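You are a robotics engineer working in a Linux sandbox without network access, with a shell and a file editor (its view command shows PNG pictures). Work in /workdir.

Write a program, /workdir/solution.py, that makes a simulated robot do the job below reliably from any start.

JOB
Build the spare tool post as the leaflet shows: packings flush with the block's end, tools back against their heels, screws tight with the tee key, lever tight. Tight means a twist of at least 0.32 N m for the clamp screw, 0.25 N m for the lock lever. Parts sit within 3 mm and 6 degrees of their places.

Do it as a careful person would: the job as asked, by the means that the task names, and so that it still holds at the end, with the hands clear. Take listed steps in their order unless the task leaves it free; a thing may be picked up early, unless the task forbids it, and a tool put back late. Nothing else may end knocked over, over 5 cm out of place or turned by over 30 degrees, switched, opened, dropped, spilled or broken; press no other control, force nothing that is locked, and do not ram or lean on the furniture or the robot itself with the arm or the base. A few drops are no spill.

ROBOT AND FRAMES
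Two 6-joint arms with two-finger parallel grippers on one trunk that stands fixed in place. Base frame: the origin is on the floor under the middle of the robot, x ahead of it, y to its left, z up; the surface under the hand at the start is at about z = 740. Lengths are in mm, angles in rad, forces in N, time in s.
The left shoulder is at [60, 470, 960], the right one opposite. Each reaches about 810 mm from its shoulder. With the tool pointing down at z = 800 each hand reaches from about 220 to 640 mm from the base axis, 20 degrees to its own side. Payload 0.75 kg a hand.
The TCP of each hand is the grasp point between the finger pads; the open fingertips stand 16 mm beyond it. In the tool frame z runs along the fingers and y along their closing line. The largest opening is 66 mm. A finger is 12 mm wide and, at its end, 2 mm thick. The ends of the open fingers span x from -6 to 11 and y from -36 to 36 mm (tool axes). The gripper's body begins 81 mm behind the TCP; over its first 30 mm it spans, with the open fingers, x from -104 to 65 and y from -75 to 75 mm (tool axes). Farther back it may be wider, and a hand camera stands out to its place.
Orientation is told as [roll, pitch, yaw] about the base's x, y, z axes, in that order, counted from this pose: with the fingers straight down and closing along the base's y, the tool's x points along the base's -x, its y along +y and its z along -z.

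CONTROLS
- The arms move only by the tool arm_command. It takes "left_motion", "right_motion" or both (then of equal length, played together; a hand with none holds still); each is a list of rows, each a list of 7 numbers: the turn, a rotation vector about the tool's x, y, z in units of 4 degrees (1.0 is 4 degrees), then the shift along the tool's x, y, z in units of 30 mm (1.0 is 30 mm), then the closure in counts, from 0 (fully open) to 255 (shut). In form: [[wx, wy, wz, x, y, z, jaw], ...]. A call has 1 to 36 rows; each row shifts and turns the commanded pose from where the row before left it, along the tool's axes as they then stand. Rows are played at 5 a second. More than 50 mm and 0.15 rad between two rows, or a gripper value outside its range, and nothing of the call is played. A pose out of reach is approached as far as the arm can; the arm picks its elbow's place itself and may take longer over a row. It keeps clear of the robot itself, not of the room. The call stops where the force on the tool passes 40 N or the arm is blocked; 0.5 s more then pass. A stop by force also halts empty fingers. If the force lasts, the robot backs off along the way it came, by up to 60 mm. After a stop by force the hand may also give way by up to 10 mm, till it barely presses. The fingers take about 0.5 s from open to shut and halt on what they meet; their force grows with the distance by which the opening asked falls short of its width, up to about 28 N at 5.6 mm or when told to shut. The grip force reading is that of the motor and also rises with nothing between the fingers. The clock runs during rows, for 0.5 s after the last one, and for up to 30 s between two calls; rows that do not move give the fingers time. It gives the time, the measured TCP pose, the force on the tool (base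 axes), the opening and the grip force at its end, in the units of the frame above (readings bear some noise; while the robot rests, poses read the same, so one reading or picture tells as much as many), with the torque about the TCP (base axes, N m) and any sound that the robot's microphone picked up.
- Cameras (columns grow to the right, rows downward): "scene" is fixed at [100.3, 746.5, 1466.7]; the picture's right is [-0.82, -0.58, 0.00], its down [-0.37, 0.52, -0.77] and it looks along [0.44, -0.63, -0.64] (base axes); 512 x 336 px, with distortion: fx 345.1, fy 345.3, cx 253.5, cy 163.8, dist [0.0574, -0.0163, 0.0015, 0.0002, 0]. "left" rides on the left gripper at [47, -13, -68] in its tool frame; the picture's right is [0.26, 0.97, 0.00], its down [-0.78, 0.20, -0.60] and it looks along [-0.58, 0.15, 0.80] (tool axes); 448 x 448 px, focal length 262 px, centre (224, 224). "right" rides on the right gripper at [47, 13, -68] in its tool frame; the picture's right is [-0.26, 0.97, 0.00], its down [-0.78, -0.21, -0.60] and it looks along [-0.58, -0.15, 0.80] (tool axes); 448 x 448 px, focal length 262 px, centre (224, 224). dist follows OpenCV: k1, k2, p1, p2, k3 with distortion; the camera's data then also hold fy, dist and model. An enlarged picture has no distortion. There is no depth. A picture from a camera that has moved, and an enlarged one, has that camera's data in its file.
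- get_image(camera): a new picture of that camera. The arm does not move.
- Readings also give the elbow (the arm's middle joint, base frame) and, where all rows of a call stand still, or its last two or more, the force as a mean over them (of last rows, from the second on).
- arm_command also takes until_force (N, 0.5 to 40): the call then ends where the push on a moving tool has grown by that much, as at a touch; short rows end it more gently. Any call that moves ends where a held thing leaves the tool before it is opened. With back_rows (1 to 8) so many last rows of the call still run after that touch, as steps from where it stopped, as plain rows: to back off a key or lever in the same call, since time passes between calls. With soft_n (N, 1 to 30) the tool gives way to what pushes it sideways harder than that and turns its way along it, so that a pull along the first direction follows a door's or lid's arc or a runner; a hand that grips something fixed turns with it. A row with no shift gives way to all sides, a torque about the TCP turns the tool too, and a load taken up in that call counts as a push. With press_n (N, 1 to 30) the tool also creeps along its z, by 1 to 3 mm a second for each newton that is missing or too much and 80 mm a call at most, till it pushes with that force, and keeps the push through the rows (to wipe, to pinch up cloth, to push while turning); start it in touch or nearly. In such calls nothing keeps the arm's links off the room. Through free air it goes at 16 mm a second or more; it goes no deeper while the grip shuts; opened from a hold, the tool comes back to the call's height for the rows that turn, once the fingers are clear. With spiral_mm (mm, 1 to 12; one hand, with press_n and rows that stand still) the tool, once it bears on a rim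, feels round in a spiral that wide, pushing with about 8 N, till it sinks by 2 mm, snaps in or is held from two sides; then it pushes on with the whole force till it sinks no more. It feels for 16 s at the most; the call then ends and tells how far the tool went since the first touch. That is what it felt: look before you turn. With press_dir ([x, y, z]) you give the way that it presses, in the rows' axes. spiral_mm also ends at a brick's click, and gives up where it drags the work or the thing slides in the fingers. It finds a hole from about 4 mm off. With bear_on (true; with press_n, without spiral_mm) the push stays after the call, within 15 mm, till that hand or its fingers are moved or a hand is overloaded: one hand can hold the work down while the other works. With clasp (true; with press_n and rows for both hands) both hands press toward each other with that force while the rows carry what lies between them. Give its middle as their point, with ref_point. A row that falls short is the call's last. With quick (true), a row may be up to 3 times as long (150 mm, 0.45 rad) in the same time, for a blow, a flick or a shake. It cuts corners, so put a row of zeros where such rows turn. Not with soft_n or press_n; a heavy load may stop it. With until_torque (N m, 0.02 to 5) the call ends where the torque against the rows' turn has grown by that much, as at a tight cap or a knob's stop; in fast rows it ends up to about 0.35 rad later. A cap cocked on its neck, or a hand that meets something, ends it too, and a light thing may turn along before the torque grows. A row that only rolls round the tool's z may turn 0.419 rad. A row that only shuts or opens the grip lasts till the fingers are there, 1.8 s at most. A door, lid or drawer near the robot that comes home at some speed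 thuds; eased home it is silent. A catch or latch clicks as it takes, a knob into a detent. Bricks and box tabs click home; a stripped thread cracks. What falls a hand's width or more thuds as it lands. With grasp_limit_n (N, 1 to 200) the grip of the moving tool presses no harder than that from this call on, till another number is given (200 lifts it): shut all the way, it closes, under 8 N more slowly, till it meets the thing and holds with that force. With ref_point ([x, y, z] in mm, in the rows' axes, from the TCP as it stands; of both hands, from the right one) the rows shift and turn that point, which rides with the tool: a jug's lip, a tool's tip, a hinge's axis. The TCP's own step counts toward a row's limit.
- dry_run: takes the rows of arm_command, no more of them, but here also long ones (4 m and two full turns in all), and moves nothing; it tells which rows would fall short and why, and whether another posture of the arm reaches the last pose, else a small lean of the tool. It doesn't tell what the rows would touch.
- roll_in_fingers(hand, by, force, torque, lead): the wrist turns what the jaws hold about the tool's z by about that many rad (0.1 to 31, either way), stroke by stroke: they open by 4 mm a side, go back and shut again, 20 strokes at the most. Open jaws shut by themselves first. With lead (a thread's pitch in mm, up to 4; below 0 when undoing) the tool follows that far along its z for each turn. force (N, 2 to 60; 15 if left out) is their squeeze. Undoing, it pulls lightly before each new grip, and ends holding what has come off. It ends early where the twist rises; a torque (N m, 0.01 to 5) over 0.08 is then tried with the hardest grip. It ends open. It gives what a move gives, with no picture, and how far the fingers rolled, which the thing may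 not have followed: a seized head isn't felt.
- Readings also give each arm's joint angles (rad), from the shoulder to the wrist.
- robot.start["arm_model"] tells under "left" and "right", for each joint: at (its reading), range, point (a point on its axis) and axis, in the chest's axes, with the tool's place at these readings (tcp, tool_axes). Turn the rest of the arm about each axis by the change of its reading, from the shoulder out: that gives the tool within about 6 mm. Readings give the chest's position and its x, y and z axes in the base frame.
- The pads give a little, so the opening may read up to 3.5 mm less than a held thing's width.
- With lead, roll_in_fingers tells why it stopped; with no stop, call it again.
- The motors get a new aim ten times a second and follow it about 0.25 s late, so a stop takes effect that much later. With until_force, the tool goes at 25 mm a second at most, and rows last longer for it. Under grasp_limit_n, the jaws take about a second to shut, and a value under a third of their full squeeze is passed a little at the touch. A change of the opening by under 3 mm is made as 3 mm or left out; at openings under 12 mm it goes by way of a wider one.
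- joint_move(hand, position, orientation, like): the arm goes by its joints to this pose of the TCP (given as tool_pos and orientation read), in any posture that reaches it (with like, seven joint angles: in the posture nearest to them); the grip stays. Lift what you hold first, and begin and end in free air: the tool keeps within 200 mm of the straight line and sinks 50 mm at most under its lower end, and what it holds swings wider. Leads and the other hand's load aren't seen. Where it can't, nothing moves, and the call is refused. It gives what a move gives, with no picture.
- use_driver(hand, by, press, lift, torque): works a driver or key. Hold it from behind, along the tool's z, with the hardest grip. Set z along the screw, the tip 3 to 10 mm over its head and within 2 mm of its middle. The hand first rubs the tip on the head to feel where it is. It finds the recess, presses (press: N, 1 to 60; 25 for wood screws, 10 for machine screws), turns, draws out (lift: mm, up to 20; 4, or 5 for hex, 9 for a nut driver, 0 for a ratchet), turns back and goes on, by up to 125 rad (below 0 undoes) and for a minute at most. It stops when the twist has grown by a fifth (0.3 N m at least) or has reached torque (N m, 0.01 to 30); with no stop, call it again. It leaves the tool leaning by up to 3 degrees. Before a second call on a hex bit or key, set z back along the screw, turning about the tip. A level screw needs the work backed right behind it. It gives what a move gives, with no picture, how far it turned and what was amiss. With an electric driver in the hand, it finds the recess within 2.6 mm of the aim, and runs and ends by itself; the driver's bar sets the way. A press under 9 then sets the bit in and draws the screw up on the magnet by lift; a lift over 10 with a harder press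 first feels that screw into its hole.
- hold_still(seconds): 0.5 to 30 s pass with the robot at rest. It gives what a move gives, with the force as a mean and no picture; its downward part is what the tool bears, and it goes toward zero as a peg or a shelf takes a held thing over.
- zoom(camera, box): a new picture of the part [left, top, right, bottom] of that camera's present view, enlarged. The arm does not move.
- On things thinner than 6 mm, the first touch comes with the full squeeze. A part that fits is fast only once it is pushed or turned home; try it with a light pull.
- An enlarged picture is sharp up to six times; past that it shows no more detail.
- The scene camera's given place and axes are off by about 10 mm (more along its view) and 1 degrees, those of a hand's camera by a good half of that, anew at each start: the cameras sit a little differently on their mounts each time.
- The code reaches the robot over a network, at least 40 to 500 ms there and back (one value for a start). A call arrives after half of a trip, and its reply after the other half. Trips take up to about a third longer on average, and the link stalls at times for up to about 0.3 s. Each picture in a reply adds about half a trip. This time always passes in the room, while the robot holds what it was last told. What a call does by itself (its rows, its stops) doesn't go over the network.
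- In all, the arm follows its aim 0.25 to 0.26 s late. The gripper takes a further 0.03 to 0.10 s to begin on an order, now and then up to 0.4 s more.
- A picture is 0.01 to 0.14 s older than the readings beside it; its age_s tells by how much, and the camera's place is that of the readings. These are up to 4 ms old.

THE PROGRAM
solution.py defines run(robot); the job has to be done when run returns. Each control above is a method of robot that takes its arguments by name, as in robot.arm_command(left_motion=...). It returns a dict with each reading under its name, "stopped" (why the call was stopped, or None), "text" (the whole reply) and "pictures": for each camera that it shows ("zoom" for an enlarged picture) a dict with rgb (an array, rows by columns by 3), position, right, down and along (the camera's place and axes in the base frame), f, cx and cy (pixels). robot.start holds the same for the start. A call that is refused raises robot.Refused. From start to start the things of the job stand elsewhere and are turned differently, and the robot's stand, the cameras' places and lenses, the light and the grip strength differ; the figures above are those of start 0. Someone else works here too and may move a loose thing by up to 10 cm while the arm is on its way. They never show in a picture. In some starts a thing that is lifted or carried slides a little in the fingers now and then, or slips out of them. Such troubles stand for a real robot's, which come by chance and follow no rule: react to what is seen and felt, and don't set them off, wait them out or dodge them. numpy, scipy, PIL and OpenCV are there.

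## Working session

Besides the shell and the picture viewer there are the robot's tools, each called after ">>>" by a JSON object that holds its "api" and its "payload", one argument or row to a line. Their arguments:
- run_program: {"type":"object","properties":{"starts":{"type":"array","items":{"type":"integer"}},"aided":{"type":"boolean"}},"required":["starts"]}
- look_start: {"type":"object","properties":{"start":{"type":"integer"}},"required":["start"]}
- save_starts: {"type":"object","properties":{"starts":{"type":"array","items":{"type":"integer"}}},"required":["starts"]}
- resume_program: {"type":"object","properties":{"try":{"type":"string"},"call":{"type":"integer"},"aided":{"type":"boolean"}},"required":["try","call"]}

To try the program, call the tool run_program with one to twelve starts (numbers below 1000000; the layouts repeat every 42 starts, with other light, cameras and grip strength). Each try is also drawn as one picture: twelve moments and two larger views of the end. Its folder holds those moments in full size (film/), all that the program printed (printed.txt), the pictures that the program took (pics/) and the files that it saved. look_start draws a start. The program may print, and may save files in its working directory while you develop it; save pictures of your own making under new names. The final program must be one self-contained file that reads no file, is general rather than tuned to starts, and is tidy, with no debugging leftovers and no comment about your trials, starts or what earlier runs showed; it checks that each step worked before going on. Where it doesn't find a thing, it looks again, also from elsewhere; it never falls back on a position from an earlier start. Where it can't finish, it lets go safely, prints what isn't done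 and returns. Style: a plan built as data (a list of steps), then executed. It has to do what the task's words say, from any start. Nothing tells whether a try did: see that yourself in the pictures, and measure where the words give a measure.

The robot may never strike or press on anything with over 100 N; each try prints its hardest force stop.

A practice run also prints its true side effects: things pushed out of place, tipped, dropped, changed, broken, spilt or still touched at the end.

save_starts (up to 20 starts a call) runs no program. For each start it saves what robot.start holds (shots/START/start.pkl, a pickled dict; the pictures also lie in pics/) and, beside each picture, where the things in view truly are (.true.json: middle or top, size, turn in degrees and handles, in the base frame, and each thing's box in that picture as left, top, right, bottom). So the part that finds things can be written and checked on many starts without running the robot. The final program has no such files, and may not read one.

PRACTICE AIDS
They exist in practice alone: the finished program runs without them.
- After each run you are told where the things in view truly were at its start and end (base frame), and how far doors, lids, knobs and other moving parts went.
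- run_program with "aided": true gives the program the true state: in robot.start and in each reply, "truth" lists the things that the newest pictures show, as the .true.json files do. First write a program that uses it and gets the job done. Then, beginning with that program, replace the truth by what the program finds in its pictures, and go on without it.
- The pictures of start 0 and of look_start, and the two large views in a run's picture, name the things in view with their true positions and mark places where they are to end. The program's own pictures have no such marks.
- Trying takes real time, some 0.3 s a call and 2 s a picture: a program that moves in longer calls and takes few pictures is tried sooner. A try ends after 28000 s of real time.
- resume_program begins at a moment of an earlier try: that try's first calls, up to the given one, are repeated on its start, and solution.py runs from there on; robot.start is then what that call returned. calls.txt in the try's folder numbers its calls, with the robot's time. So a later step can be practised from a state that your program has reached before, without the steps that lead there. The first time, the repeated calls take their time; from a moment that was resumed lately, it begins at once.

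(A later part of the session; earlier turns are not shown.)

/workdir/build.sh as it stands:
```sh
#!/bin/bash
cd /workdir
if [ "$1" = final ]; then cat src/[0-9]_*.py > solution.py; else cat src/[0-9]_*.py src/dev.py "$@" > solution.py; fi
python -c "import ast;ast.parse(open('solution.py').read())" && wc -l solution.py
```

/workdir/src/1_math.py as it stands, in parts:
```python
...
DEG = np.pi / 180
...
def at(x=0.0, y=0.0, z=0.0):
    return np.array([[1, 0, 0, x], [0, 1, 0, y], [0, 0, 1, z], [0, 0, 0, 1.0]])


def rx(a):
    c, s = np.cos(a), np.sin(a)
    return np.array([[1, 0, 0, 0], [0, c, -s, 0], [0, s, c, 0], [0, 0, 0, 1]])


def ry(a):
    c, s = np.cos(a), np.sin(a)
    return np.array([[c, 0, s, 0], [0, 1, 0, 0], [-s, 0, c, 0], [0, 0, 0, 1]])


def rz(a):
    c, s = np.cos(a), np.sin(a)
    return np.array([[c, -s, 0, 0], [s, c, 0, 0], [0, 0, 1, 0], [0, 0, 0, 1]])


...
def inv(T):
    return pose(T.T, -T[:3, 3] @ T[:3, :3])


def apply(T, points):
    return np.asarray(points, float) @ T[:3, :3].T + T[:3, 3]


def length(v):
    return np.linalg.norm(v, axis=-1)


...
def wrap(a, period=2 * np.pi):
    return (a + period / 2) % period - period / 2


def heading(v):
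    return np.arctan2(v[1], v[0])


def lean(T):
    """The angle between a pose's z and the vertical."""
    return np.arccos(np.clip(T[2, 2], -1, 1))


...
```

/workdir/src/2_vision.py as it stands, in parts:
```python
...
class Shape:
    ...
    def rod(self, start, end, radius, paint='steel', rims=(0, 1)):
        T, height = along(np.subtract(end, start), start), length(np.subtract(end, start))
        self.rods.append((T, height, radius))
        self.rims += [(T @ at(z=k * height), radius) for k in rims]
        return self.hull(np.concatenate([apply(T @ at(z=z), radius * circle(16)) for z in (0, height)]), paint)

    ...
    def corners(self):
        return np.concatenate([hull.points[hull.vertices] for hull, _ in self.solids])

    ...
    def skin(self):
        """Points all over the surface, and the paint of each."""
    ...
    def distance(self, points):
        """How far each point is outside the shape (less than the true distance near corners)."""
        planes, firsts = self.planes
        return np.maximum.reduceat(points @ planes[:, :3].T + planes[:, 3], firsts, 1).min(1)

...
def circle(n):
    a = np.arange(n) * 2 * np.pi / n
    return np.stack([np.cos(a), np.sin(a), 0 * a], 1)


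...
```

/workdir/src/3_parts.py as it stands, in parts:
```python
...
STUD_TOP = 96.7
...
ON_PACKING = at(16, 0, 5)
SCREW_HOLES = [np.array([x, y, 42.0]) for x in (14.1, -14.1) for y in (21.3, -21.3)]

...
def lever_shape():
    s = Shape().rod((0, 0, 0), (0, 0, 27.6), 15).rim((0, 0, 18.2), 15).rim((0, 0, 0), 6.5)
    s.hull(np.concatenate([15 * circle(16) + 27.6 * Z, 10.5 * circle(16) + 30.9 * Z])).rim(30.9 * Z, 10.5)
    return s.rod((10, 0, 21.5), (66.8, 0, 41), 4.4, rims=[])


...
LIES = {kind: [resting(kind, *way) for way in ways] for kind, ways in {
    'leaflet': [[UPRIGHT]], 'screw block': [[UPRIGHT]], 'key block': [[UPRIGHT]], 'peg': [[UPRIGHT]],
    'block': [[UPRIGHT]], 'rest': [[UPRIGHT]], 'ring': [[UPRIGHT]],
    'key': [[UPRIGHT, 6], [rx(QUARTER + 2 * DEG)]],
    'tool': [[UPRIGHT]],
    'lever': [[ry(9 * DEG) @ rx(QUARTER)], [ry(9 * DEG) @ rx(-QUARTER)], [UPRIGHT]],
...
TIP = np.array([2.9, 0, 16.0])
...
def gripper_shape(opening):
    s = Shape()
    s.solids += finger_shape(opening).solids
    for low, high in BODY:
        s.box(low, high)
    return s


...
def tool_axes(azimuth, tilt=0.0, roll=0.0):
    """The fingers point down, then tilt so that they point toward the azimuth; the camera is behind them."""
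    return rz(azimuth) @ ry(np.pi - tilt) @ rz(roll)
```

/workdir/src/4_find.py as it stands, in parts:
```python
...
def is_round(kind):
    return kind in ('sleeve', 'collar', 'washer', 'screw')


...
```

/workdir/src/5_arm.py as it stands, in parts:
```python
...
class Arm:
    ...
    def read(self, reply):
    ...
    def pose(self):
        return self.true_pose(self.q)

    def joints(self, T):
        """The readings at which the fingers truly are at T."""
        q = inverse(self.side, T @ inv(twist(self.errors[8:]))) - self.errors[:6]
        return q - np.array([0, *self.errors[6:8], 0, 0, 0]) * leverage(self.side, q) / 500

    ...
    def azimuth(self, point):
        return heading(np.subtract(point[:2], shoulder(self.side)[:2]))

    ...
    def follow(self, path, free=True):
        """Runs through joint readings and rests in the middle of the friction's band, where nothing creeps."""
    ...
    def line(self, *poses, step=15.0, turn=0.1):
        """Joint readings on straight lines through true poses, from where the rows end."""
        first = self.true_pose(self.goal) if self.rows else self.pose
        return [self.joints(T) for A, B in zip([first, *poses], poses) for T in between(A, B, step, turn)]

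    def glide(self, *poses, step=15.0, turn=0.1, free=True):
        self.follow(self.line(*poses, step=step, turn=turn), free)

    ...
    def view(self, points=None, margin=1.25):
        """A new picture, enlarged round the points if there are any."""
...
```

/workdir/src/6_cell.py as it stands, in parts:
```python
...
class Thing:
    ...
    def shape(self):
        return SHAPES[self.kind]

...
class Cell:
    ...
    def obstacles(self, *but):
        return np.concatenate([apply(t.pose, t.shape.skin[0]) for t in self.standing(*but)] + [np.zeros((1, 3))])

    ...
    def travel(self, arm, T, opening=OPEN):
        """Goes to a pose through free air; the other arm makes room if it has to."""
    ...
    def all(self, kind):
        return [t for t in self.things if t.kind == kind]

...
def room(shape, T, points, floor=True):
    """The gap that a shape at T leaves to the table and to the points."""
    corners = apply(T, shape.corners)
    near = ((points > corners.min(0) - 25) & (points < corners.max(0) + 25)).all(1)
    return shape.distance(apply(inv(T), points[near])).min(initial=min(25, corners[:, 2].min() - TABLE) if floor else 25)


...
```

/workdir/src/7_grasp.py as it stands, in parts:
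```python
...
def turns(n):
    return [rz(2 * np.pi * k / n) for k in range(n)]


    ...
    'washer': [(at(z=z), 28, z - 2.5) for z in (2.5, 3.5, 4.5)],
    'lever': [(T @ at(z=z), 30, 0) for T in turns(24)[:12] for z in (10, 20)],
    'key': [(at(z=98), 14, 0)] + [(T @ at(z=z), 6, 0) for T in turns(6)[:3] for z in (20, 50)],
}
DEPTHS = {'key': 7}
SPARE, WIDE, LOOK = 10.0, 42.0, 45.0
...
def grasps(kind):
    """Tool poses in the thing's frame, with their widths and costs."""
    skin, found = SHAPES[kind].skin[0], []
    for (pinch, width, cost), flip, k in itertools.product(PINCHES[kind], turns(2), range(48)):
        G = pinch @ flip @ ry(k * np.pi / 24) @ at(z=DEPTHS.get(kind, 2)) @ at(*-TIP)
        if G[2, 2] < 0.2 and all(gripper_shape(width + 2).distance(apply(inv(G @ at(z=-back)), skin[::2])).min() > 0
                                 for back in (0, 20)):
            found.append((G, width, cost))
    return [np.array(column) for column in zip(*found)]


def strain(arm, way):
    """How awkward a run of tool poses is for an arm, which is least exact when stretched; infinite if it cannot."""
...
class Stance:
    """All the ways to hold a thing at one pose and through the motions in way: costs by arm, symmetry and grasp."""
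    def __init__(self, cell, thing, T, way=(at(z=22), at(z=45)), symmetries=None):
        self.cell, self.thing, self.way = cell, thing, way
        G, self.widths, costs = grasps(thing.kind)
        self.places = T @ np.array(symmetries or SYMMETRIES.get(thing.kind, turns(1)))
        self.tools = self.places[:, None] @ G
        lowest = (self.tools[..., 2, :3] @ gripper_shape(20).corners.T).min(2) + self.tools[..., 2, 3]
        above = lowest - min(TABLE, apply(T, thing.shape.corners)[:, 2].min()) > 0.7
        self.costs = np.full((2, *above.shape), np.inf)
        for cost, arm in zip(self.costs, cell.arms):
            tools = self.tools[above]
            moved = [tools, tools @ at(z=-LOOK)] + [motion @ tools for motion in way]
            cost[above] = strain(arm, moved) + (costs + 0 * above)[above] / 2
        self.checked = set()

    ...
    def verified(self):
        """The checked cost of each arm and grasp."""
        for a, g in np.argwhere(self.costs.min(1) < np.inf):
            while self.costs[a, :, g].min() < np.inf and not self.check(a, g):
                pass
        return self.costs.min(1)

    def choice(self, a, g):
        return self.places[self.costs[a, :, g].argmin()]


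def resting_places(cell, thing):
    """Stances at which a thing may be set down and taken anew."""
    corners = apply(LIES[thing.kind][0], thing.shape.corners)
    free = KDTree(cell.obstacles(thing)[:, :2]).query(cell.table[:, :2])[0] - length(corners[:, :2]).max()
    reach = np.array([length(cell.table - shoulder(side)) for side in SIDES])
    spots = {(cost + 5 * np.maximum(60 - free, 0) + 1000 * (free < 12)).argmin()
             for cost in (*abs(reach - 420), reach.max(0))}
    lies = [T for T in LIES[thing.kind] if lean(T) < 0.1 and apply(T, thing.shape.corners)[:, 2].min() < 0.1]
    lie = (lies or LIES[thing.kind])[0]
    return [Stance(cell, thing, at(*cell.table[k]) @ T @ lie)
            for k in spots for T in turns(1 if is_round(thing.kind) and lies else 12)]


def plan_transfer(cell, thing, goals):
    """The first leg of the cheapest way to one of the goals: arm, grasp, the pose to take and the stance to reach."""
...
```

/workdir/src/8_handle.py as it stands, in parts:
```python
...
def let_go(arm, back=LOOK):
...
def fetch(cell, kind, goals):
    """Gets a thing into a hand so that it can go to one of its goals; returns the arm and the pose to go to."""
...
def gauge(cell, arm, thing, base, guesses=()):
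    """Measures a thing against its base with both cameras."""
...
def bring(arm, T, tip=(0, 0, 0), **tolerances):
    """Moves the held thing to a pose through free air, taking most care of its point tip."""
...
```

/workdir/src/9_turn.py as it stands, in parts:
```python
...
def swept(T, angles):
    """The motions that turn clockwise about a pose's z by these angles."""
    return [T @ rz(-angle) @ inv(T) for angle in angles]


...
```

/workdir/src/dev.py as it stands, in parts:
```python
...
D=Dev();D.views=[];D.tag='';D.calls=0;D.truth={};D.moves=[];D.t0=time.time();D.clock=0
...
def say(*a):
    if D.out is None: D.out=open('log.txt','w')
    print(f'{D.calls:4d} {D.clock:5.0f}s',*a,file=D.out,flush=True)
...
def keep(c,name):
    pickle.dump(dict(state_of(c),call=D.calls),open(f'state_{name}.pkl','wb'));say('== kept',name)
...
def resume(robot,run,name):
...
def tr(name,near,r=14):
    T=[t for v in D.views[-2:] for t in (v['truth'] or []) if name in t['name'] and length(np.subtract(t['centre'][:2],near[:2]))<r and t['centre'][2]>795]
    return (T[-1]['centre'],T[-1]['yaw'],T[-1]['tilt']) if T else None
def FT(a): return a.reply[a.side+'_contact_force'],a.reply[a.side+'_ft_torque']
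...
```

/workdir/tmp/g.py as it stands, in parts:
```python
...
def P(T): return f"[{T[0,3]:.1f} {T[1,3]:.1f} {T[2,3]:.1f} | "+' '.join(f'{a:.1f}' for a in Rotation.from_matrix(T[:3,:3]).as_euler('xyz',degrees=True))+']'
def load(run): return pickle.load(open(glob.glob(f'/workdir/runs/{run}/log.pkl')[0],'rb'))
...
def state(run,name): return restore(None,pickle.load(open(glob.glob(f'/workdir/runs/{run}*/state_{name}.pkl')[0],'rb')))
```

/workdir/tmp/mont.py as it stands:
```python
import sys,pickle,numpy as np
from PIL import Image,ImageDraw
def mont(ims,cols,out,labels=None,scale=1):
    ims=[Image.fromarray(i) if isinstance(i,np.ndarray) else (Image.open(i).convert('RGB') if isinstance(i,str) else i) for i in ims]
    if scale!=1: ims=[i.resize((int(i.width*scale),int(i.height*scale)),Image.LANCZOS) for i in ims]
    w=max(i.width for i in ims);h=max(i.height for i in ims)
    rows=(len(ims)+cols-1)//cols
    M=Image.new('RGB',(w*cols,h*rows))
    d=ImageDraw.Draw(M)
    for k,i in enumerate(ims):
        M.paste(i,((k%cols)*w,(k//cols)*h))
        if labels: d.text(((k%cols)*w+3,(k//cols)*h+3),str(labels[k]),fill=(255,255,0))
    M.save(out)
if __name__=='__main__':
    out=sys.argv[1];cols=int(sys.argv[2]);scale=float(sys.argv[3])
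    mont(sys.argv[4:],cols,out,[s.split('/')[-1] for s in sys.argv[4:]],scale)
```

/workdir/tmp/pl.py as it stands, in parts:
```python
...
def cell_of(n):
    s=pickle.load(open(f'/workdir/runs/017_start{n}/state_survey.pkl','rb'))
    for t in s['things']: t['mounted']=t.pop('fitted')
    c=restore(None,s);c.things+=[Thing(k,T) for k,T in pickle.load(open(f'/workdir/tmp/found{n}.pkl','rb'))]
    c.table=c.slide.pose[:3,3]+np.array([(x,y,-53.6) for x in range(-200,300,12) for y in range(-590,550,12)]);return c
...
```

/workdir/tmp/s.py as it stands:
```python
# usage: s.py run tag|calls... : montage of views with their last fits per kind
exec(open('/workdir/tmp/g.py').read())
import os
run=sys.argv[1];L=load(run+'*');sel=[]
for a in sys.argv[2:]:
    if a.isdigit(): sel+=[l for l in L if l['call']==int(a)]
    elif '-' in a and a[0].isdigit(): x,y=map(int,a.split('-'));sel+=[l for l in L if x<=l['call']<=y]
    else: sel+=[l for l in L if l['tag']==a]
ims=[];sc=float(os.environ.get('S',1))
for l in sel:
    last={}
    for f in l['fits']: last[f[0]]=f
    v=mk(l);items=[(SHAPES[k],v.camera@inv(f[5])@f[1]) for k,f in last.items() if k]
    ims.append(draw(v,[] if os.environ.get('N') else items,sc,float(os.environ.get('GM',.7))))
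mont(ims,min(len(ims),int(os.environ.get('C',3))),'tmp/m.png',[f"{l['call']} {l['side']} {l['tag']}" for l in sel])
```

```bash
cd /workdir && cat tmp/g.py | head -40; cat tmp/mv.py; python tmp/mv.py 053 1036 1052
```

```text
import sys,glob;sys.path.insert(0,'/workdir/tmp')
exec(''.join(open(f).read() for f in sorted(glob.glob('/workdir/src/[0-9]_*.py'))))
import pickle
from mont import mont
np.set_printoptions(precision=2,suppress=True,linewidth=200)
def P(T): return f"[{T[0,3]:.1f} {T[1,3]:.1f} {T[2,3]:.1f} | "+' '.join(f'{a:.1f}' for a in Rotation.from_matrix(T[:3,:3]).as_euler('xyz',degrees=True))+']'
def load(run): return pickle.load(open(glob.glob(f'/workdir/runs/{run}/log.pkl')[0],'rb'))
def mk(l,cam=None):
    v=View(dict(rgb=cv2.imdecode(l['png'],1),f=l['f'],cx=l['c'][0],cy=l['c'][1]),l['camera'] if cam is None else cam,[(finger_shape(round(l['opening'])),l['pose'])]);v.log=l;return v
def draw(view,items,scale=1.5,gamma=.7,flip=True):
    im=cv2.resize((255*(view.rgb/255)**gamma).astype(np.uint8),None,fx=scale,fy=scale,interpolation=cv2.INTER_CUBIC)
    for k,(sh,T) in enumerate(items):
        for u in view.outline(sh,T,5)[1]: cv2.circle(im,tuple(np.round(((u+.5)*scale-.5)*8).astype(int)),7,[(0,255,255),(255,255,0),(255,0,255),(0,255,0)][k%4],-1,cv2.LINE_AA,3)
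    return np.ascontiguousarray(im[::-1,::-1]) if flip else im
_d=open('/workdir/src/dev.py').read()
exec('def restore'+_d.split('def restore')[1].split('def run')[0].replace("D.calls=s['call'];",""))
def state(run,name): return restore(None,pickle.load(open(glob.glob(f'/workdir/runs/{run}*/state_{name}.pkl')[0],'rb')))
exec(open('/workdir/tmp/g.py').read())
M=pickle.load(open(glob.glob(f'/workdir/runs/{sys.argv[1]}*/moves.pkl')[0],'rb'))
a,b=map(int,sys.argv[2:4])
for m in M:
    if a<=m['call']<=b:
        s=m['side'];g=gap(forward(s,m['path'][-1]),forward(s,m['q']))
        print(m['call'],s[0],m['tag'],len(m['path']),'dq',((m['path'][-1]-m['q0'])*1000).round().astype(int),'short',((m['path'][-1]-m['q'])*1000).round().astype(int),'mm',g[3:].round(1),'lead',(m['lead']*1000).round().astype(int),'F',m['W'][3:])
1036 l  1 dq [ 0  2  0 -6 -3  9] short [ 0  1  0  1  1 -2] mm [ 0.   0.1 -0.5] lead [ -4   1  -7  18   6 -18] F [ 3.8 -3.9 -0.4]
1037 l  7 dq [ -2  11   9 -16 -13  21] short [-2  3 -1  5  1 -5] mm [ 0.6  0.6 -1.7] lead [ -4   2  -7  18   6 -18] F [-1.2  3.2 -0.4]
1038 l  2 dq [ -33  -19   41  116 -106 -179] short [ 0  5  0 -5 -1  3] mm [ 0.4  0.  -3. ] lead [ -4   2  -7  18   6 -18] F [ 4.2 -4.4  0.4]
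1039 l  2 dq [ -34  -10   26  211  -88 -278] short [ -2   4   0   5   3 -10] mm [ 0.5  1.  -3. ] lead [ -4   2  -7  18   6 -18] F [ 3.8 -5.6 -0.2]
1040 l  2 dq [ -36   -3   12  364  -46 -434] short [-1  5 -3  1  6 -8] mm [ 0.7  0.8 -2.9] lead [ -4   2  -7  18   6 -18] F [-0.5 -1.4 -2. ]
1041 l  2 dq [ -37    6   -5  425   14 -499] short [ -1   2   3 -14   1   6] mm [-0.1  1.4 -3. ] lead [ -4   2  -7  18   6 -18] F [ 4.4 -3.3 -2.4]
1042 l  2 dq [ -35   11  -13  306   62 -380] short [  1  -1   6 -23   0   5] mm [-0.9  1.5 -3. ] lead [ -4   2  -7  18   6 -18] F [ 1.3 -2.7  0.3]
1043 l  2 dq [ -32   16  -24  161   92 -244] short [ -1   2  -1 -20   8  -3] mm [-0.6  0.9 -2.8] lead [ -4   2  -7  18   6 -18] F [-1.7 -0.9 -3.1]
1044 l  1 dq [-11  10 -15  19  43 -63] short [  0   2   0 -21   4   1] mm [-0.6  0.9 -3. ] lead [ -4   2  -7  18   6 -18] F [-1.6 -0.5 -2. ]
1045 l  1 dq [-10  10 -15  10  40 -51] short [  0   4  -2 -24   5  -1] mm [-0.2  0.9 -3.3] lead [ -4   2  -7  18   6 -18] F [ 4.7 -4.6 -2. ]
1046 l  1 dq [-10  13 -19   1  42 -46] short [  2   2  -1 -31   2   7] mm [-0.5  0.8 -3.3] lead [ -4   2  -7  18   6 -18] F [ 3.2 -2.9 -1.4]
1047 l  1 dq [ -8  13 -20 -11  39 -33] short [  1   1   4 -19  -1  -4] mm [-0.8  1.1 -3.4] lead [ -4   2  -7  18   6 -18] F [-0.1 -1.8 -2.5]
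1048 l  1 dq [ -8  12 -16  -4  38 -39] short [  1   2   0 -21   5 -11] mm [-1.   0.9 -3.5] lead [ -4   2  -7  18   6 -18] F [ 4.4 -5.  -0.9]
1049 l  10 dq [  51  -66   55 -223 -141  299] short [ -2 -16 -12 -12   5  19] mm [ 1.9  0.2 14.4] lead [ -4   2  -7  18   6 -18] F [-1.3 -0.2 -8.2]
1051 l  19 dq [  199    74  -164 -1213     3  1498] short [  200    75  -168 -1228     4  1516] mm [ -3.1 -46.7  10.5] lead [ -4   2  -7  18   6 -18] F [-3.6  0.6 -2.7]
```

```bash
cd /workdir && cat > tmp/lv.py <<'E'
exec(open('/workdir/tmp/g.py').read())
import time
c=state('054','washer');l=c.all('lever')[0];print(P(l.pose))
G,W,C=grasps('lever');print(len(G))
t=time.time();s=Stance(c,l,l.pose);v=s.verified();print('start',(v<np.inf).sum(1),time.time()-t)
mouth = c.slide.pose @ at(z=STUD_TOP - 4)
for n in (0,2,3,5):
    angles = np.arange(1, n+1) * 15 * DEG
    g=Stance(c, l, mouth, [at(z=12), *swept(mouth, angles)], turns(24));print('goal',n,(g.costs.min(1)<np.inf).sum(1),'common',((g.costs.min(1)+v)<np.inf).sum(1))
R=resting_places(c,l);print(len(R),[int(((r.costs.min(1)+v)<np.inf).sum()) for r in R])
ok=np.flatnonzero(v.min(0)<np.inf)
print(np.array([[*G[g][:3,2],*G[g][:3,1],apply(G[g],TIP)[2],v[:,g].min()] for g in ok if G[g][2,2]<-.2]))
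E
python tmp/lv.py 2>&1 | tail -50; python tmp/s.py 054 271-275
```

```text
[614.8 -276.7 754.7 | -90.2 8.9 -17.4]
731
start [ 0 37] 1.490994930267334
goal 0 [294 202] common [0 1]
goal 2 [268  98] common [0 1]
goal 3 [126  50] common [0 0]
goal 5 [51  0] common [0 0]
36 [0, 0, 0, 0, 0, 0, 0, 0, 0, 0, 0, 0, 0, 0, 0, 0, 0, 0, 0, 0, 0, 0, 0, 0, 0, 0, 0, 0, 0, 0, 0, 0, 0, 0, 0, 0]
[[ 0.68  0.68 -0.26 -0.71  0.71  0.    9.48  4.4 ]
 [ 0.65  0.65 -0.38 -0.71  0.71  0.    9.23 11.14]
 [ 0.68  0.68 -0.26 -0.71  0.71  0.   19.48  5.38]
 [ 0.48  0.84 -0.26 -0.87  0.5   0.    9.48 10.52]
 [ 0.48  0.84 -0.26  0.87 -0.5   0.    9.48  8.23]
 [ 0.48  0.84 -0.26  0.87 -0.5   0.   19.48 12.36]]
```

View /workdir/tmp/m.png

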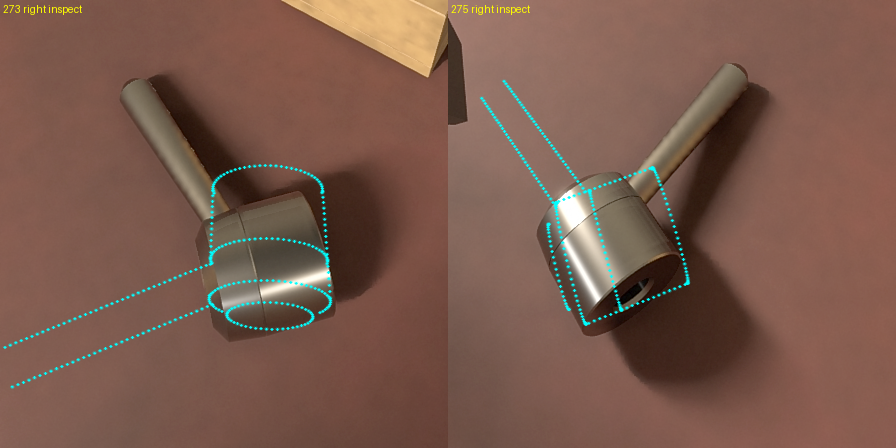

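```bash
cd /workdir && cat tmp/pl.py; python - <<'E'
import json,glob
for s in range(20):
    row={}
    for f in glob.glob(f'shots/{s}/pics/*.true.json'):
        d=json.load(open(f));d=d if isinstance(d,list) else d.get('things',d)
        for t in d:
            if 'lever' in t['name']: row={k:v for k,v in t.items() if k in('centre','yaw','tilt','size')}
    print(s,row)
E
```

```text
exec(open('/workdir/tmp/g.py').read())
exec(open('/workdir/src/dev.py').read().split('def restore')[1].join(['def restore','']).split('def run')[0].replace("D.calls=s['call'];",""))
import time
def cell_of(n):
    s=pickle.load(open(f'/workdir/runs/017_start{n}/state_survey.pkl','rb'))
    for t in s['things']: t['mounted']=t.pop('fitted')
    c=restore(None,s);c.things+=[Thing(k,T) for k,T in pickle.load(open(f'/workdir/tmp/found{n}.pkl','rb'))]
    c.table=c.slide.pose[:3,3]+np.array([(x,y,-53.6) for x in range(-200,300,12) for y in range(-590,550,12)]);return c
if __name__=='__main__' and len(sys.argv)>1:
  for k in PINCHES: t=time.time();print(k,len(grasps(k)[0]),round(time.time()-t,1),end='; ')
  for n in map(int,sys.argv[1:]):
    c=cell_of(n);S=c.slide.pose;B=S@at(z=8);print('\nstart',n,P(S))
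    up=lambda *z:[(0,0,h) for h in z]
    L=[('sleeve',S,up(101)),('ring',S,up(104,52)),('block',B,up(96,44)),('packing',B@at(-13,21.3,9.7),[(0,20,4)]),('packing',B@at(-15,0,0)@rz(np.pi)@at(-13,21.3,9.7),[(0,-20,4)]),('tool',B@at(3,21.3,14.7),[(3,20,2)]),('tool',B@rz(np.pi)@at(3,21.3,14.7),[(-3,-20,2)])]+[('screw',B@at(*h)@at(z=-3),up(8)) for h in SCREW_HOLES]+[('collar',S@at(z=50),up(51)),('washer',S@at(z=78),up(23)),('lever',S@at(z=90),up(12))]
    for kind,T,way in L:
        th=next(t for t in c.all(kind) if not t.mounted);line=[];t=time.time()
        for hop in range(4):
            g=Stance(c,th,T,way,turns(24) if kind=='lever' else None)
            try: arm,i,p,end=plan_transfer(c,th,[g])
            except Trouble as e: line.append('FAIL');break
            a=c.arms.index(arm);U=end.choice(a,i)@grasps(kind)[0][i];V=p@grasps(kind)[0][i]
            line.append(f"{arm.side[0]} t{180-lean(V)/DEG:.0f}>{180-lean(U)/DEG:.0f} az{heading(U[:3,2])/DEG:.0f} c{end.costs[a,:,i].min():.1f}"+('' if end is g else f' via {end.choice(a,i)[:2,3].round()}'));th.pose=end.choice(a,i)
            if end is g: break
        th.pose=T;th.mounted=True
        if kind=='packing' and T[1,3]<S[1,3]: th.pose=at(15,0,0)@T
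        if kind=='screw': th.pose=at(z=-12)@T
        print(f'  {kind} {time.time()-t:.1f}s',' | '.join(line),flush=True)
0 {'centre': [650.0, -264.0, 751.0], 'size': [30.0, 83.0, 44.0], 'yaw': -16.0, 'tilt': 90}
1 {'centre': [601.0, -270.0, 751.0], 'size': [30.0, 83.0, 44.0], 'yaw': 164.0, 'tilt': 90}
2 {'centre': [555.0, -114.0, 751.0], 'size': [30.0, 83.0, 44.0], 'yaw': -61.0, 'tilt': 90}
3 {'centre': [616.0, -155.0, 751.0], 'size': [30.0, 83.0, 44.0], 'yaw': 10.0, 'tilt': 90}
4 {'centre': [626.0, -86.0, 751.0], 'size': [30.0, 83.0, 44.0], 'yaw': 2.0, 'tilt': 90}
5 {'centre': [493.0, -381.0, 751.0], 'size': [30.0, 83.0, 44.0], 'yaw': -70.0, 'tilt': 90}
6 {'centre': [559.0, -183.0, 751.0], 'size': [30.0, 83.0, 44.0], 'yaw': -90.0, 'tilt': 90}
7 {'centre': [590.0, -333.0, 762.0], 'size': [30.0, 83.0, 44.0], 'yaw': -118.0, 'tilt': 0}
8 {'centre': [681.0, -151.0, 751.0], 'size': [30.0, 83.0, 44.0], 'yaw': 127.0, 'tilt': 90}
9 {'centre': [591.0, -379.0, 751.0], 'size': [30.0, 83.0, 44.0], 'yaw': 9.0, 'tilt': 90}
10 {'centre': [693.0, -170.0, 751.0], 'size': [30.0, 83.0, 44.0], 'yaw': -102.0, 'tilt': 90}
11 {'centre': [536.0, -223.0, 751.0], 'size': [30.0, 83.0, 44.0], 'yaw': -161.0, 'tilt': 90}
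12 {'centre': [667.0, -215.0, 751.0], 'size': [30.0, 83.0, 44.0], 'yaw': 121.0, 'tilt': 90}
13 {'centre': [554.0, -288.0, 751.0], 'size': [30.0, 83.0, 44.0], 'yaw': 92.0, 'tilt': 90}
14 {'centre': [591.0, -166.0, 751.0], 'size': [30.0, 83.0, 44.0], 'yaw': -137.0, 'tilt': 90}
15 {'centre': [633.0, -264.0, 751.0], 'size': [30.0, 83.0, 44.0], 'yaw': -92.0, 'tilt': 90}
16 {'centre': [611.0, -201.0, 751.0], 'size': [30.0, 83.0, 44.0], 'yaw': 163.0, 'tilt': 90}
17 {'centre': [578.0, -308.0, 762.0], 'size': [30.0, 83.0, 44.0], 'yaw': -103.0, 'tilt': 0}
18 {'centre': [653.0, -281.0, 751.0], 'size': [30.0, 83.0, 44.0], 'yaw': -55.0, 'tilt': 90}
19 {'centre': [618.0, -374.0, 751.0], 'size': [30.0, 83.0, 44.0], 'yaw': 66.0, 'tilt': 90}
```

```bash
cd /workdir && python - <<'E'
def sub(f,a,b,n=1):
    s=open(f).read(); assert s.count(a)>=1,(f,a); open(f,'w').write(s.replace(a,b) if n==0 else s.replace(a,b,n))
sub('src/7_grasp.py',"""    'lever': [(T @ at(z=z), 30, 0) for T in turns(24)[:12] for z in (10, 20)],
""","""    'lever': [(T @ at(z=z), 30, 0) for T in turns(24)[:12] for z in (8, 19)]
             + [(HANDLE @ at(17) @ rx(k * np.pi / 12), 8.8, 3) for k in range(12)],
""")
sub('src/7_grasp.py',"DEPTHS = {'key': 7}","DEPTHS = {'key': 7, 'lever': 3}\nRESTS = {'lever': (0, 1, 2), 'packing': (0, 1, 2)}")
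sub('src/3_parts.py',"""SCREW_HOLES = ""","""HANDLE = at(10, 0, 21.5) @ ry(-19 * DEG)
SCREW_HOLES = """)
sub('src/3_parts.py',"return s.rod((10, 0, 21.5), (66.8, 0, 41), 4.4, rims=[])","return s.rod(*apply(HANDLE, [0 * X, 60 * X]), 4.4, rims=[])")
sub('src/7_grasp.py',"""        lowest = (self.tools[..., 2, :3] @ gripper_shape(20).corners.T).min(2) + self.tools[..., 2, 3]
""","""        lowest = (self.tools[..., 2, :3] @ gripper_shape(0).corners.T).min(2) + self.tools[..., 2, 3]
        lowest -= abs(self.tools[..., 2, 1]) * (self.widths + SPARE) / 2
""")
sub('src/7_grasp.py',"""    lies = [T for T in LIES[thing.kind] if lean(T) < 0.1 and apply(T, thing.shape.corners)[:, 2].min() < 0.1]
    lie = (lies or LIES[thing.kind])[0]
    return [Stance(cell, thing, at(*cell.table[k]) @ T @ lie)
            for k in spots for T in turns(1 if is_round(thing.kind) and lies else 12)]
""","""    lies = [LIES[thing.kind][k] for k in RESTS.get(thing.kind, [0])]
    return [Stance(cell, thing, at(*cell.table[k]) @ T @ lie)
            for k in spots for lie in lies for T in turns(1 if is_round(thing.kind) and lean(lie) < 0.1 else 12)]
""")
sub('src/7_grasp.py',"RESTS = {'lever': (0, 1, 2), 'packing': (0, 1, 2)}","RESTS = {'lever': (0, 1, 2), 'packing': (0, 1, 2), 'washer': [1]}")
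E
cat > tmp/lv.py <<'E'
exec(open('/workdir/tmp/pl.py').read().split("if __name__")[0])
print(len(grasps('lever')[0]))
for n in map(int,sys.argv[1:]):
    c=cell_of(n);S=c.slide.pose
    for t in list(c.things):
        if t.kind in('sleeve','ring','block','packing','tool','screw','collar','washer'): c.things.remove(t)
    c.things+=[Thing('block',S@at(z=8),True),Thing('collar',S@at(z=50),True),Thing('washer',S@at(z=78),True)]
    th=c.all('lever')[0];line=[];t=time.time();mouth=S@at(z=92);kind='lever'
    for hop in range(4):
        g=Stance(c,th,mouth,[at(z=12),*swept(mouth,np.arange(1,4)*15*DEG)],turns(24))
        try: arm,i,p,end=plan_transfer(c,th,[g])
        except Trouble as e: line.append('FAIL');break
        a=c.arms.index(arm);U=end.choice(a,i)@grasps(kind)[0][i];V=p@grasps(kind)[0][i]
        line.append(f"{arm.side[0]} w{grasps(kind)[1][i]:.0f} t{180-lean(V)/DEG:.0f}/{V[2,1]:.2f}>{180-lean(U)/DEG:.0f}/{U[2,1]:.2f} c{end.costs[a,:,i].min():.1f}"+('' if end is g else f' via {end.choice(a,i)[:2,3].round()} lean {lean(end.choice(a,i))/DEG:.0f}'));th.pose=end.choice(a,i)
        if end is g: break
    print(n,S[:2,3].round(),f'{time.time()-t:.1f}s',' | '.join(line),flush=True)
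E
(python tmp/lv.py 0 1 2 3 4 5 & python tmp/lv.py 6 7 8 9 10 11; wait) 2>&1 | tail -30
```

```text
1285
0 [555.  32.] 6.7s r w30 t22/0.36>22/0.36 c1.1 via [ 403. -543.] lean 90 | r w30 t38/-0.10>52/0.00 c6.0
1 [506. -24.] 2.7s r w30 t24/-0.16>68/0.00 c4.5
1285
6 [460.  31.] 10.5s r w30 t12/-0.16>12/-0.16 c1.1 via [ 451. -492.] lean 90 | r w30 t45/-0.10>45/0.00 c2.6
7 [505. -71.] 2.7s r w30 t38/0.00>38/0.00 c2.1
2 [462.  82.] 7.6s r w30 t25/0.41>25/0.41 c1.2 via [ 384. -478.] lean 90 | r w30 t42/-0.36>52/0.00 c4.0
8 [456.  79.] 11.3s r w30 t53/0.10>53/0.10 c1.1 via [ 446. -408.] lean 90 | r w30 t45/-0.10>45/0.00 c3.6
3 [513. 129.] 7.8s r w30 t22/0.36>22/0.36 c1.5 via [336. -31.] lean 90 | l w30 t32/-0.41>68/0.00 c1.8
9 [511. -67.] 1.7s r w30 t30/0.36>68/0.00 c2.3
10 [460.  38.] 5.7s FAIL
4 [507. 131.] 8.0s r w30 t22/0.36>22/0.36 c1.6 via [329. -30.] lean 90 | l w30 t32/-0.41>68/0.00 c2.2
5 [512. -17.] 2.1s r w30 t23/-0.10>68/0.00 c5.8
11 [408.  29.] 3.0s r w30 t24/0.16>68/0.00 c2.7
```

```bash
cd /workdir && cat > tmp/lv2.py <<'E'
exec(open('/workdir/tmp/pl.py').read().split("if __name__")[0])
c=cell_of(10);S=c.slide.pose
for t in list(c.things):
    if t.kind in('sleeve','ring','block','packing','tool','screw','collar','washer'): c.things.remove(t)
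for t in c.things: print(t.kind,P(t.pose))
l=c.all('lever')[0];s=Stance(c,l,l.pose);print((s.costs.min(1)<np.inf).sum(1));G,W,_=grasps('lever')
ok=np.flatnonzero(s.costs.min((0,1))<np.inf);v=s.verified()
for g in ok: T=l.pose@G[g];print(W[g],apply(G[g],TIP).round(),T[:3,2],T[:3,1],v[:,g])
E
python tmp/lv2.py 2>&1 | tail -40
```

```text
slide [460.4 37.9 793.5 | 0.0 0.0 0.8]
leaflet [781.4 133.8 739.8 | -0.2 0.2 -0.6]
screw block [355.1 -275.6 740.5 | 0.2 -0.2 -89.3]
key block [542.8 -312.4 740.8 | -0.1 0.3 71.9]
peg [562.9 -153.6 740.0 | 0.0 0.0 -60.3]
rest [324.1 391.7 739.8 | 0.5 -0.1 110.0]
key [543.6 -312.2 745.7 | 0.0 0.0 72.4]
lever [680.9 -127.8 754.5 | -90.0 9.0 -100.7]
[0 0]
```

```bash
cd /workdir && python - <<'E'
def sub(f,a,b,n=1):
    s=open(f).read(); assert s.count(a)>=1,(f,a); open(f,'w').write(s.replace(a,b) if n==0 else s.replace(a,b,n))
sub('src/7_grasp.py',"""        if G[2, 2] < 0.2 and all(gripper_shape(width + 2).distance(apply(inv(G @ at(z=-back)), skin[::2])).min() > 0
                                 for back in (0, 20)):
""","""        gaps = (gripper_shape(width + 2).distance(apply(inv(G @ at(z=-back)), skin[::2])).min() for back in (0, 20))
        if G[2, 2] < (0.85 if kind in ('lever', 'packing', 'screw') else 0.2) and all(gap > 0 for gap in gaps):
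""")
E
python tmp/lv.py 10 0
cat > exp/x18.py <<'E'
def levertest(robot):
    c=resume(robot,'054_start0','washer');c.key_yaw=None
    mouth = c.slide.pose @ at(z=STUD_TOP - 4)
    angles = np.arange(1, 4) * 15 * DEG
    arm, T = fetch(c, 'lever', lambda t: [Stance(c, t, mouth, [at(z=12), *swept(mouth, angles)], turns(24))])
    l=arm.held;T=T@at(z=4)
    c.travel(arm,at(z=12)@T@inv(l.in_hand))
    for _ in range(3):
        gauge(c,arm,l,c.slide);say(G(l.pose,at(z=3)@T),tr('lever',l.middle,40));bring(arm,at(z=3)@T)
    keep(c,'over')
    for z in (-2,-5,-8,-11):
        arm.glide(at(z=z)@T@inv(l.in_hand),step=2,free=False)
        gauge(c,arm,l,c.slide);say(z,G(l.pose,T),tr('lever',l.middle,40),FT(arm))
    for a in (15,30,45):
        arm.glide(at(z=z)@T@rz(-a*DEG)@inv(l.in_hand),step=2,free=False)
        gauge(c,arm,l,c.slide);say(a,G(l.pose,T),tr('lever',l.middle,40),FT(arm))
    keep(c,'turned')
    let_go(arm,30);l.mounted=True
    gauge(c,arm,l,c.slide);say(G(l.pose,T),tr('lever',l.middle,40),FT(arm))
    keep(c,'started')
def experiment(robot):
    levertest(robot)
E
./build.sh exp/x18.py
```

```text
1911
10 [460.  38.] 5.2s FAIL
0 [555.  32.] 5.0s r w30 t53/-0.11>53/-0.10 c1.9 via [328. -17.] lean 90 | l w30 t45/-0.10>45/0.00 c3.2
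2037 solution.py
```

>>> {"api": "resume_program", "payload": {
  "try": "054_start0",
  "call": 270,
  "aided": true
}}

```text
start 0: the program ran to its end; ended at 841 s after 81 calls; force stops 0; side effects: none; picture: runs/055_start0/film.png
truly, at the start (base frame, mm): bronze pivot sleeve middle [442.0, 23.0, 764.0], turned 88.0 degrees; seating ring middle [723.0, 318.0, 744.0], turned 32.0 degrees; slotted tool block middle [529.0, 233.0, 761.0], turned 90.0 degrees; heeled packing middle [431.0, 447.0, 748.0], turned -113.0 degrees; green lathe tool middle [679.0, 426.0, 746.0], turned -100.0 degrees; heeled packing middle [402.0, 303.0, 748.0], turned 177.0 degrees; green lathe tool middle [540.0, 388.0, 746.0], turned -107.0 degrees; tall post collar middle [542.0, -382.0, 754.0], turned 34.0 degrees; brass thrust washer middle [659.0, -107.0, 762.0], turned -126.0 degrees; clamp screw middle [412.0, -49.0, 745.0], turned -64.0 degrees; clamp screw middle [546.0, -171.0, 745.0], turned -115.0 degrees; clamp screw middle [367.0, -268.0, 745.0], turned 87.0 degrees; clamp screw middle [370.0, -354.0, 745.0], turned 96.0 degrees; lock lever middle [650.0, -264.0, 751.0], turned -16.0 degrees; screw block middle [450.0, -280.0, 751.0], turned -90.0 degrees; washer peg middle [659.0, -107.0, 752.0], turned -126.0 degrees
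truly, at the end (base frame, mm): bronze pivot sleeve middle [560.0, 30.0, 818.0], turned 119.0 degrees; seating ring middle [560.0, 30.0, 798.0], turned -90.0 degrees; slotted tool block middle [560.0, 30.0, 823.0], turned 90.0 degrees; heeled packing middle [431.0, 447.0, 748.0], turned -113.0 degrees; green lathe tool middle [679.0, 426.0, 746.0], turned -100.0 degrees; heeled packing middle [402.0, 303.0, 748.0], turned 177.0 degrees; green lathe tool middle [540.0, 388.0, 746.0], turned -107.0 degrees; tall post collar middle [560.0, 30.0, 858.0], turned 19.0 degrees; brass thrust washer middle [560.0, 30.0, 875.0], turned -155.0 degrees; clamp screw middle [412.0, -49.0, 745.0], turned -64.0 degrees; lock lever middle [541.0, 11.0, 908.0], turned 134.0 degrees; washer peg middle [659.0, -107.0, 752.0], turned -126.0 degrees; tool post leaflet middle [870.0, -11.0, 873.0], turned -92.0 degrees; screw block middle [450.0, -280.0, 751.0], turned -90.0 degrees; packing rest middle [450.0, 360.0, 747.0], turned -90.0 degrees; red tee key middle [690.0, -361.0, 799.0], turned -66.0 degrees
```

```bash
cd /workdir; ./L 055
```

```text
/workdir/runs/055_start0
 275 684s inspect lever True [614.8 -276.0 753.8 | -90.5 8.1 -17.3] (rot [-0.56 -0.73 0.21] mm [-0.07 0.72 -0.91])
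 285 711s take lever right moved (rot [-0.86 -1.02 0.68] mm [0.46 0.9 0.05]) opening 29.4 of 30.0 tilt 52 score 0.65
 291 728s set_down [328.5 43.0 754.7 | -90.0 9.0 -0.0]
 296 742s inspect lever True [329.2 45.3 753.4 | -90.7 8.0 -1.8] (rot [-0.71 -1.01 -1.7 ] mm [ 0.72 2.27 -1.29])
 305 765s take lever left moved (rot [-0.51 -0.31 1.34] mm [ 0.31 1. -0.58]) opening 29.6 of 30.0 tilt 47 score 0.67
 309 779s (rot [-1.03 1.01 -0.01] mm [ 1.24 1.24 11.8 ]) ([561.0, 5.0, 927.0], -177.0, 1)
 317 792s (rot [-0.84 -0.44 -0.07] mm [-1.6 -0.4 0.13]) ([559.0, 3.0, 915.0], -177.0, 1)
 324 802s (rot [-0.24 0.04 -0.65] mm [ 1.73 0.82 -1.19]) ([562.0, 4.0, 914.0], -176.0, 1)
 325 806s == kept over
 328 808s -2 (rot [-0.73 0.32 1.25] mm [ 0.45 -0.06 -4.2 ]) ([562.0, 3.0, 908.0], -175.0, 0) ([-0.5, 2.9, -4.9], [-0.32, -0.09, -0.15])
 331 811s -5 (rot [-0.28 0.2 0.71] mm [ 0.53 -0.54 -3.7 ]) ([562.0, 3.0, 908.0], -176.0, 1) ([3.6, -4.9, -2.7], [0.22, 0.02, 0.09])
 334 815s -8 (rot [ 0.23 -0.64 0.92] mm [ 0.91 -0.43 -4.05]) ([562.0, 3.0, 908.0], -177.0, 1) ([1.4, -3.4, -0.5], [0.18, 0.08, 0.12])
 337 819s -11 (rot [ 0.11 -0.36 0.38] mm [ 1.09 -0.51 -4.06]) ([562.0, 3.0, 908.0], -177.0, 1) ([-0.5, -3.5, 4.7], [0.15, 0.18, 0.18])
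 340 823s 15 (rot [ -0.63 -0.36 -10.39] mm [ 0.83 -0.52 -4.12]) ([554.0, 4.0, 908.0], 168.0, 0) ([-3.5, 2.9, 0.4], [0.19, 0.12, 0.09])
 344 831s 30 (rot [ -0.11 -0.41 -30.19] mm [-0.31 0.33 -4.09]) ([546.0, 7.0, 908.0], 149.0, 0) ([-4.0, 1.7, -2.3], [-0.2, -0.12, 0.13])
 347 835s 45 (rot [ 0.03 -0.45 -44.56] mm [ 0.04 0.09 -4.22]) ([541.0, 11.0, 908.0], 134.0, 0) ([-1.0, 3.8, 1.7], [0.12, 0.25, 0.0])
 347 835s == kept turned
 351 840s (rot [ 0.08 0.65 -45.93] mm [ 0.14 0.34 -4.47]) ([541.0, 11.0, 908.0], 134.0, 0) ([-0.1, -0.1, -0.8], [0.0, -0.09, 0.05])
 351 840s == kept started
 351 840s real 216 cpu 16
```

```bash
cd /workdir && cat > exp/x19.py <<'E'
CRANK=48.0
def crank_pose(cell, axes, angle, height):
    place = apply(cell.slide.pose, (CRANK * np.cos(angle), CRANK * np.sin(angle), height + 34.5))
    return at(*place) @ axes @ at(-2, 0, -3)
def experiment(robot):
    c=resume(robot,'055_start0','started');l=c.all('lever')[0]
    S=c.slide.pose
    def st(): T=inv(S)@l.pose;return heading(T[:3,0]),T[2,3]
    a0,h=st()
    hub=apply(l.pose,l.shape.skin[0][length(l.shape.skin[0][:,:2])<15.5])
    opts=[]
    for arm in c.arms:
        for tilt in range(5,60,5):
            axes=tool_axes(arm.azimuth(S[:3,3]),tilt*DEG)
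            way=[crank_pose(c,axes,a,z) for a in np.arange(12)*30*DEG for z in (h,83)]
            opts.append((float(strain(arm,way))+tilt/40,arm,axes,tilt,min(room(gripper_shape(0),T,np.r_[hub,c.obstacles(l)]) for T in way[::2])))
    opts.sort(key=lambda o:o[0]);say([(round(o[0],1),o[1].side,o[3],round(o[4])) for o in opts[:5]])
    _,arm,axes,_,_=opts[0]
    def enter():
        a0,h=st()
        T=crank_pose(c,axes,a0+50*DEG,h)
        c.travel(arm,at(z=30)@T,0);arm.glide(T,step=8);return a0+50*DEG,h
    for n in (3,1.5):
        a,h=enter();D.tag='crank'
        arm.follow([arm.joints(crank_pose(c,axes,a-d,h-1.5*d/2/np.pi)) for d in np.arange(0,n*2*np.pi,20*DEG)],False)
        say(FT(arm));arm.glide(at(z=30)@arm.pose,free=False)
        end=a-n*2*np.pi
        gauge(c,arm,l,c.slide,[S@at(z=h-n*p)@rz(end-k*DEG) for k in range(-15,91,15) for p in (1.25,1.5)])
        say(n,P(inv(S)@l.pose),wrap(end)/DEG,tr('lever',l.middle,60))
    keep(c,'cranked')
    a,h=enter()
    for k in range(1,90):
        T=crank_pose(c,axes,a-k*12*DEG,h-1.5*k/30);arm.glide(T,free=False)
        t=S[:3,:3]@[np.sin(a-k*12*DEG),-np.cos(a-k*12*DEG),0];e=(T@at(2,0,3))[:3,3]-(arm.pose@at(2,0,3))[:3,3]
        if k%5==0 or e@t>3: c.view(arm.twin,l.middle+70*circle(8))
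        say(k,round(e@t,1),e,round(-t@FT(arm)[0],1),*FT(arm),tr('lever',l.middle,90) if k%5==0 or e@t>3 else '')
        if e@t>17: break
    arm.glide(crank_pose(c,axes,a-(k-4)*12*DEG,h-1.5*k/30),free=False)
    arm.glide(at(z=30)@arm.pose,free=False)
    gauge(c,arm,l,c.slide,[S@at(z=h-1.5*k/30)@rz(a-k*12*DEG+d*DEG) for d in range(-30,31,15)])
    say(n,P(inv(S)@l.pose),tr('lever',l.middle,60),tr('block',l.middle,60))
E
./build.sh exp/x19.py
```

```text
2056 solution.py
```

>>> {"api": "resume_program", "payload": {
  "try": "055_start0",
  "call": 351,
  "aided": true
}}

```text
start 0: the program ran to its end; ended at 1097 s after 146 calls; force stops 0; side effects: none; picture: runs/056_start0/film.png
truly, at the start (base frame, mm): bronze pivot sleeve middle [442.0, 23.0, 764.0], turned 88.0 degrees; seating ring middle [723.0, 318.0, 744.0], turned 32.0 degrees; slotted tool block middle [529.0, 233.0, 761.0], turned 90.0 degrees; heeled packing middle [431.0, 447.0, 748.0], turned -113.0 degrees; green lathe tool middle [679.0, 426.0, 746.0], turned -100.0 degrees; heeled packing middle [402.0, 303.0, 748.0], turned 177.0 degrees; green lathe tool middle [540.0, 388.0, 746.0], turned -107.0 degrees; tall post collar middle [542.0, -382.0, 754.0], turned 34.0 degrees; brass thrust washer middle [659.0, -107.0, 762.0], turned -126.0 degrees; clamp screw middle [412.0, -49.0, 745.0], turned -64.0 degrees; clamp screw middle [546.0, -171.0, 745.0], turned -115.0 degrees; clamp screw middle [367.0, -268.0, 745.0], turned 87.0 degrees; clamp screw middle [370.0, -354.0, 745.0], turned 96.0 degrees; lock lever middle [650.0, -264.0, 751.0], turned -16.0 degrees; screw block middle [450.0, -280.0, 751.0], turned -90.0 degrees; washer peg middle [659.0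, -107.0, 752.0], turned -126.0 degrees
truly, at the end (base frame, mm): seating ring middle [560.0, 30.0, 798.0], turned -90.0 degrees; slotted tool block middle [560.0, 30.0, 823.0], turned 90.0 degrees; heeled packing middle [431.0, 447.0, 748.0], turned -113.0 degrees; green lathe tool middle [679.0, 426.0, 746.0], turned -100.0 degrees; heeled packing middle [402.0, 303.0, 748.0], turned 177.0 degrees; green lathe tool middle [540.0, 388.0, 746.0], turned -107.0 degrees; tall post collar middle [560.0, 30.0, 858.0], turned 18.0 degrees; brass thrust washer middle [560.0, 30.0, 874.0], turned -158.0 degrees; clamp screw middle [412.0, -49.0, 745.0], turned -64.0 degrees; lock lever middle [566.0, 4.0, 899.0], turned -166.0 degrees; washer peg middle [659.0, -107.0, 752.0], turned -126.0 degrees; tool post leaflet middle [870.0, -11.0, 873.0], turned -92.0 degrees; screw block middle [450.0, -280.0, 751.0], turned -90.0 degrees; red tee key middle [690.0, -361.0, 799.0], turned -66.0 degrees; key block middle [690.0, -361.0, 757.0], turned -66.0 degrees; packing rest middle [450.0, 360.0, 747.0], turned -90.0 degrees
```

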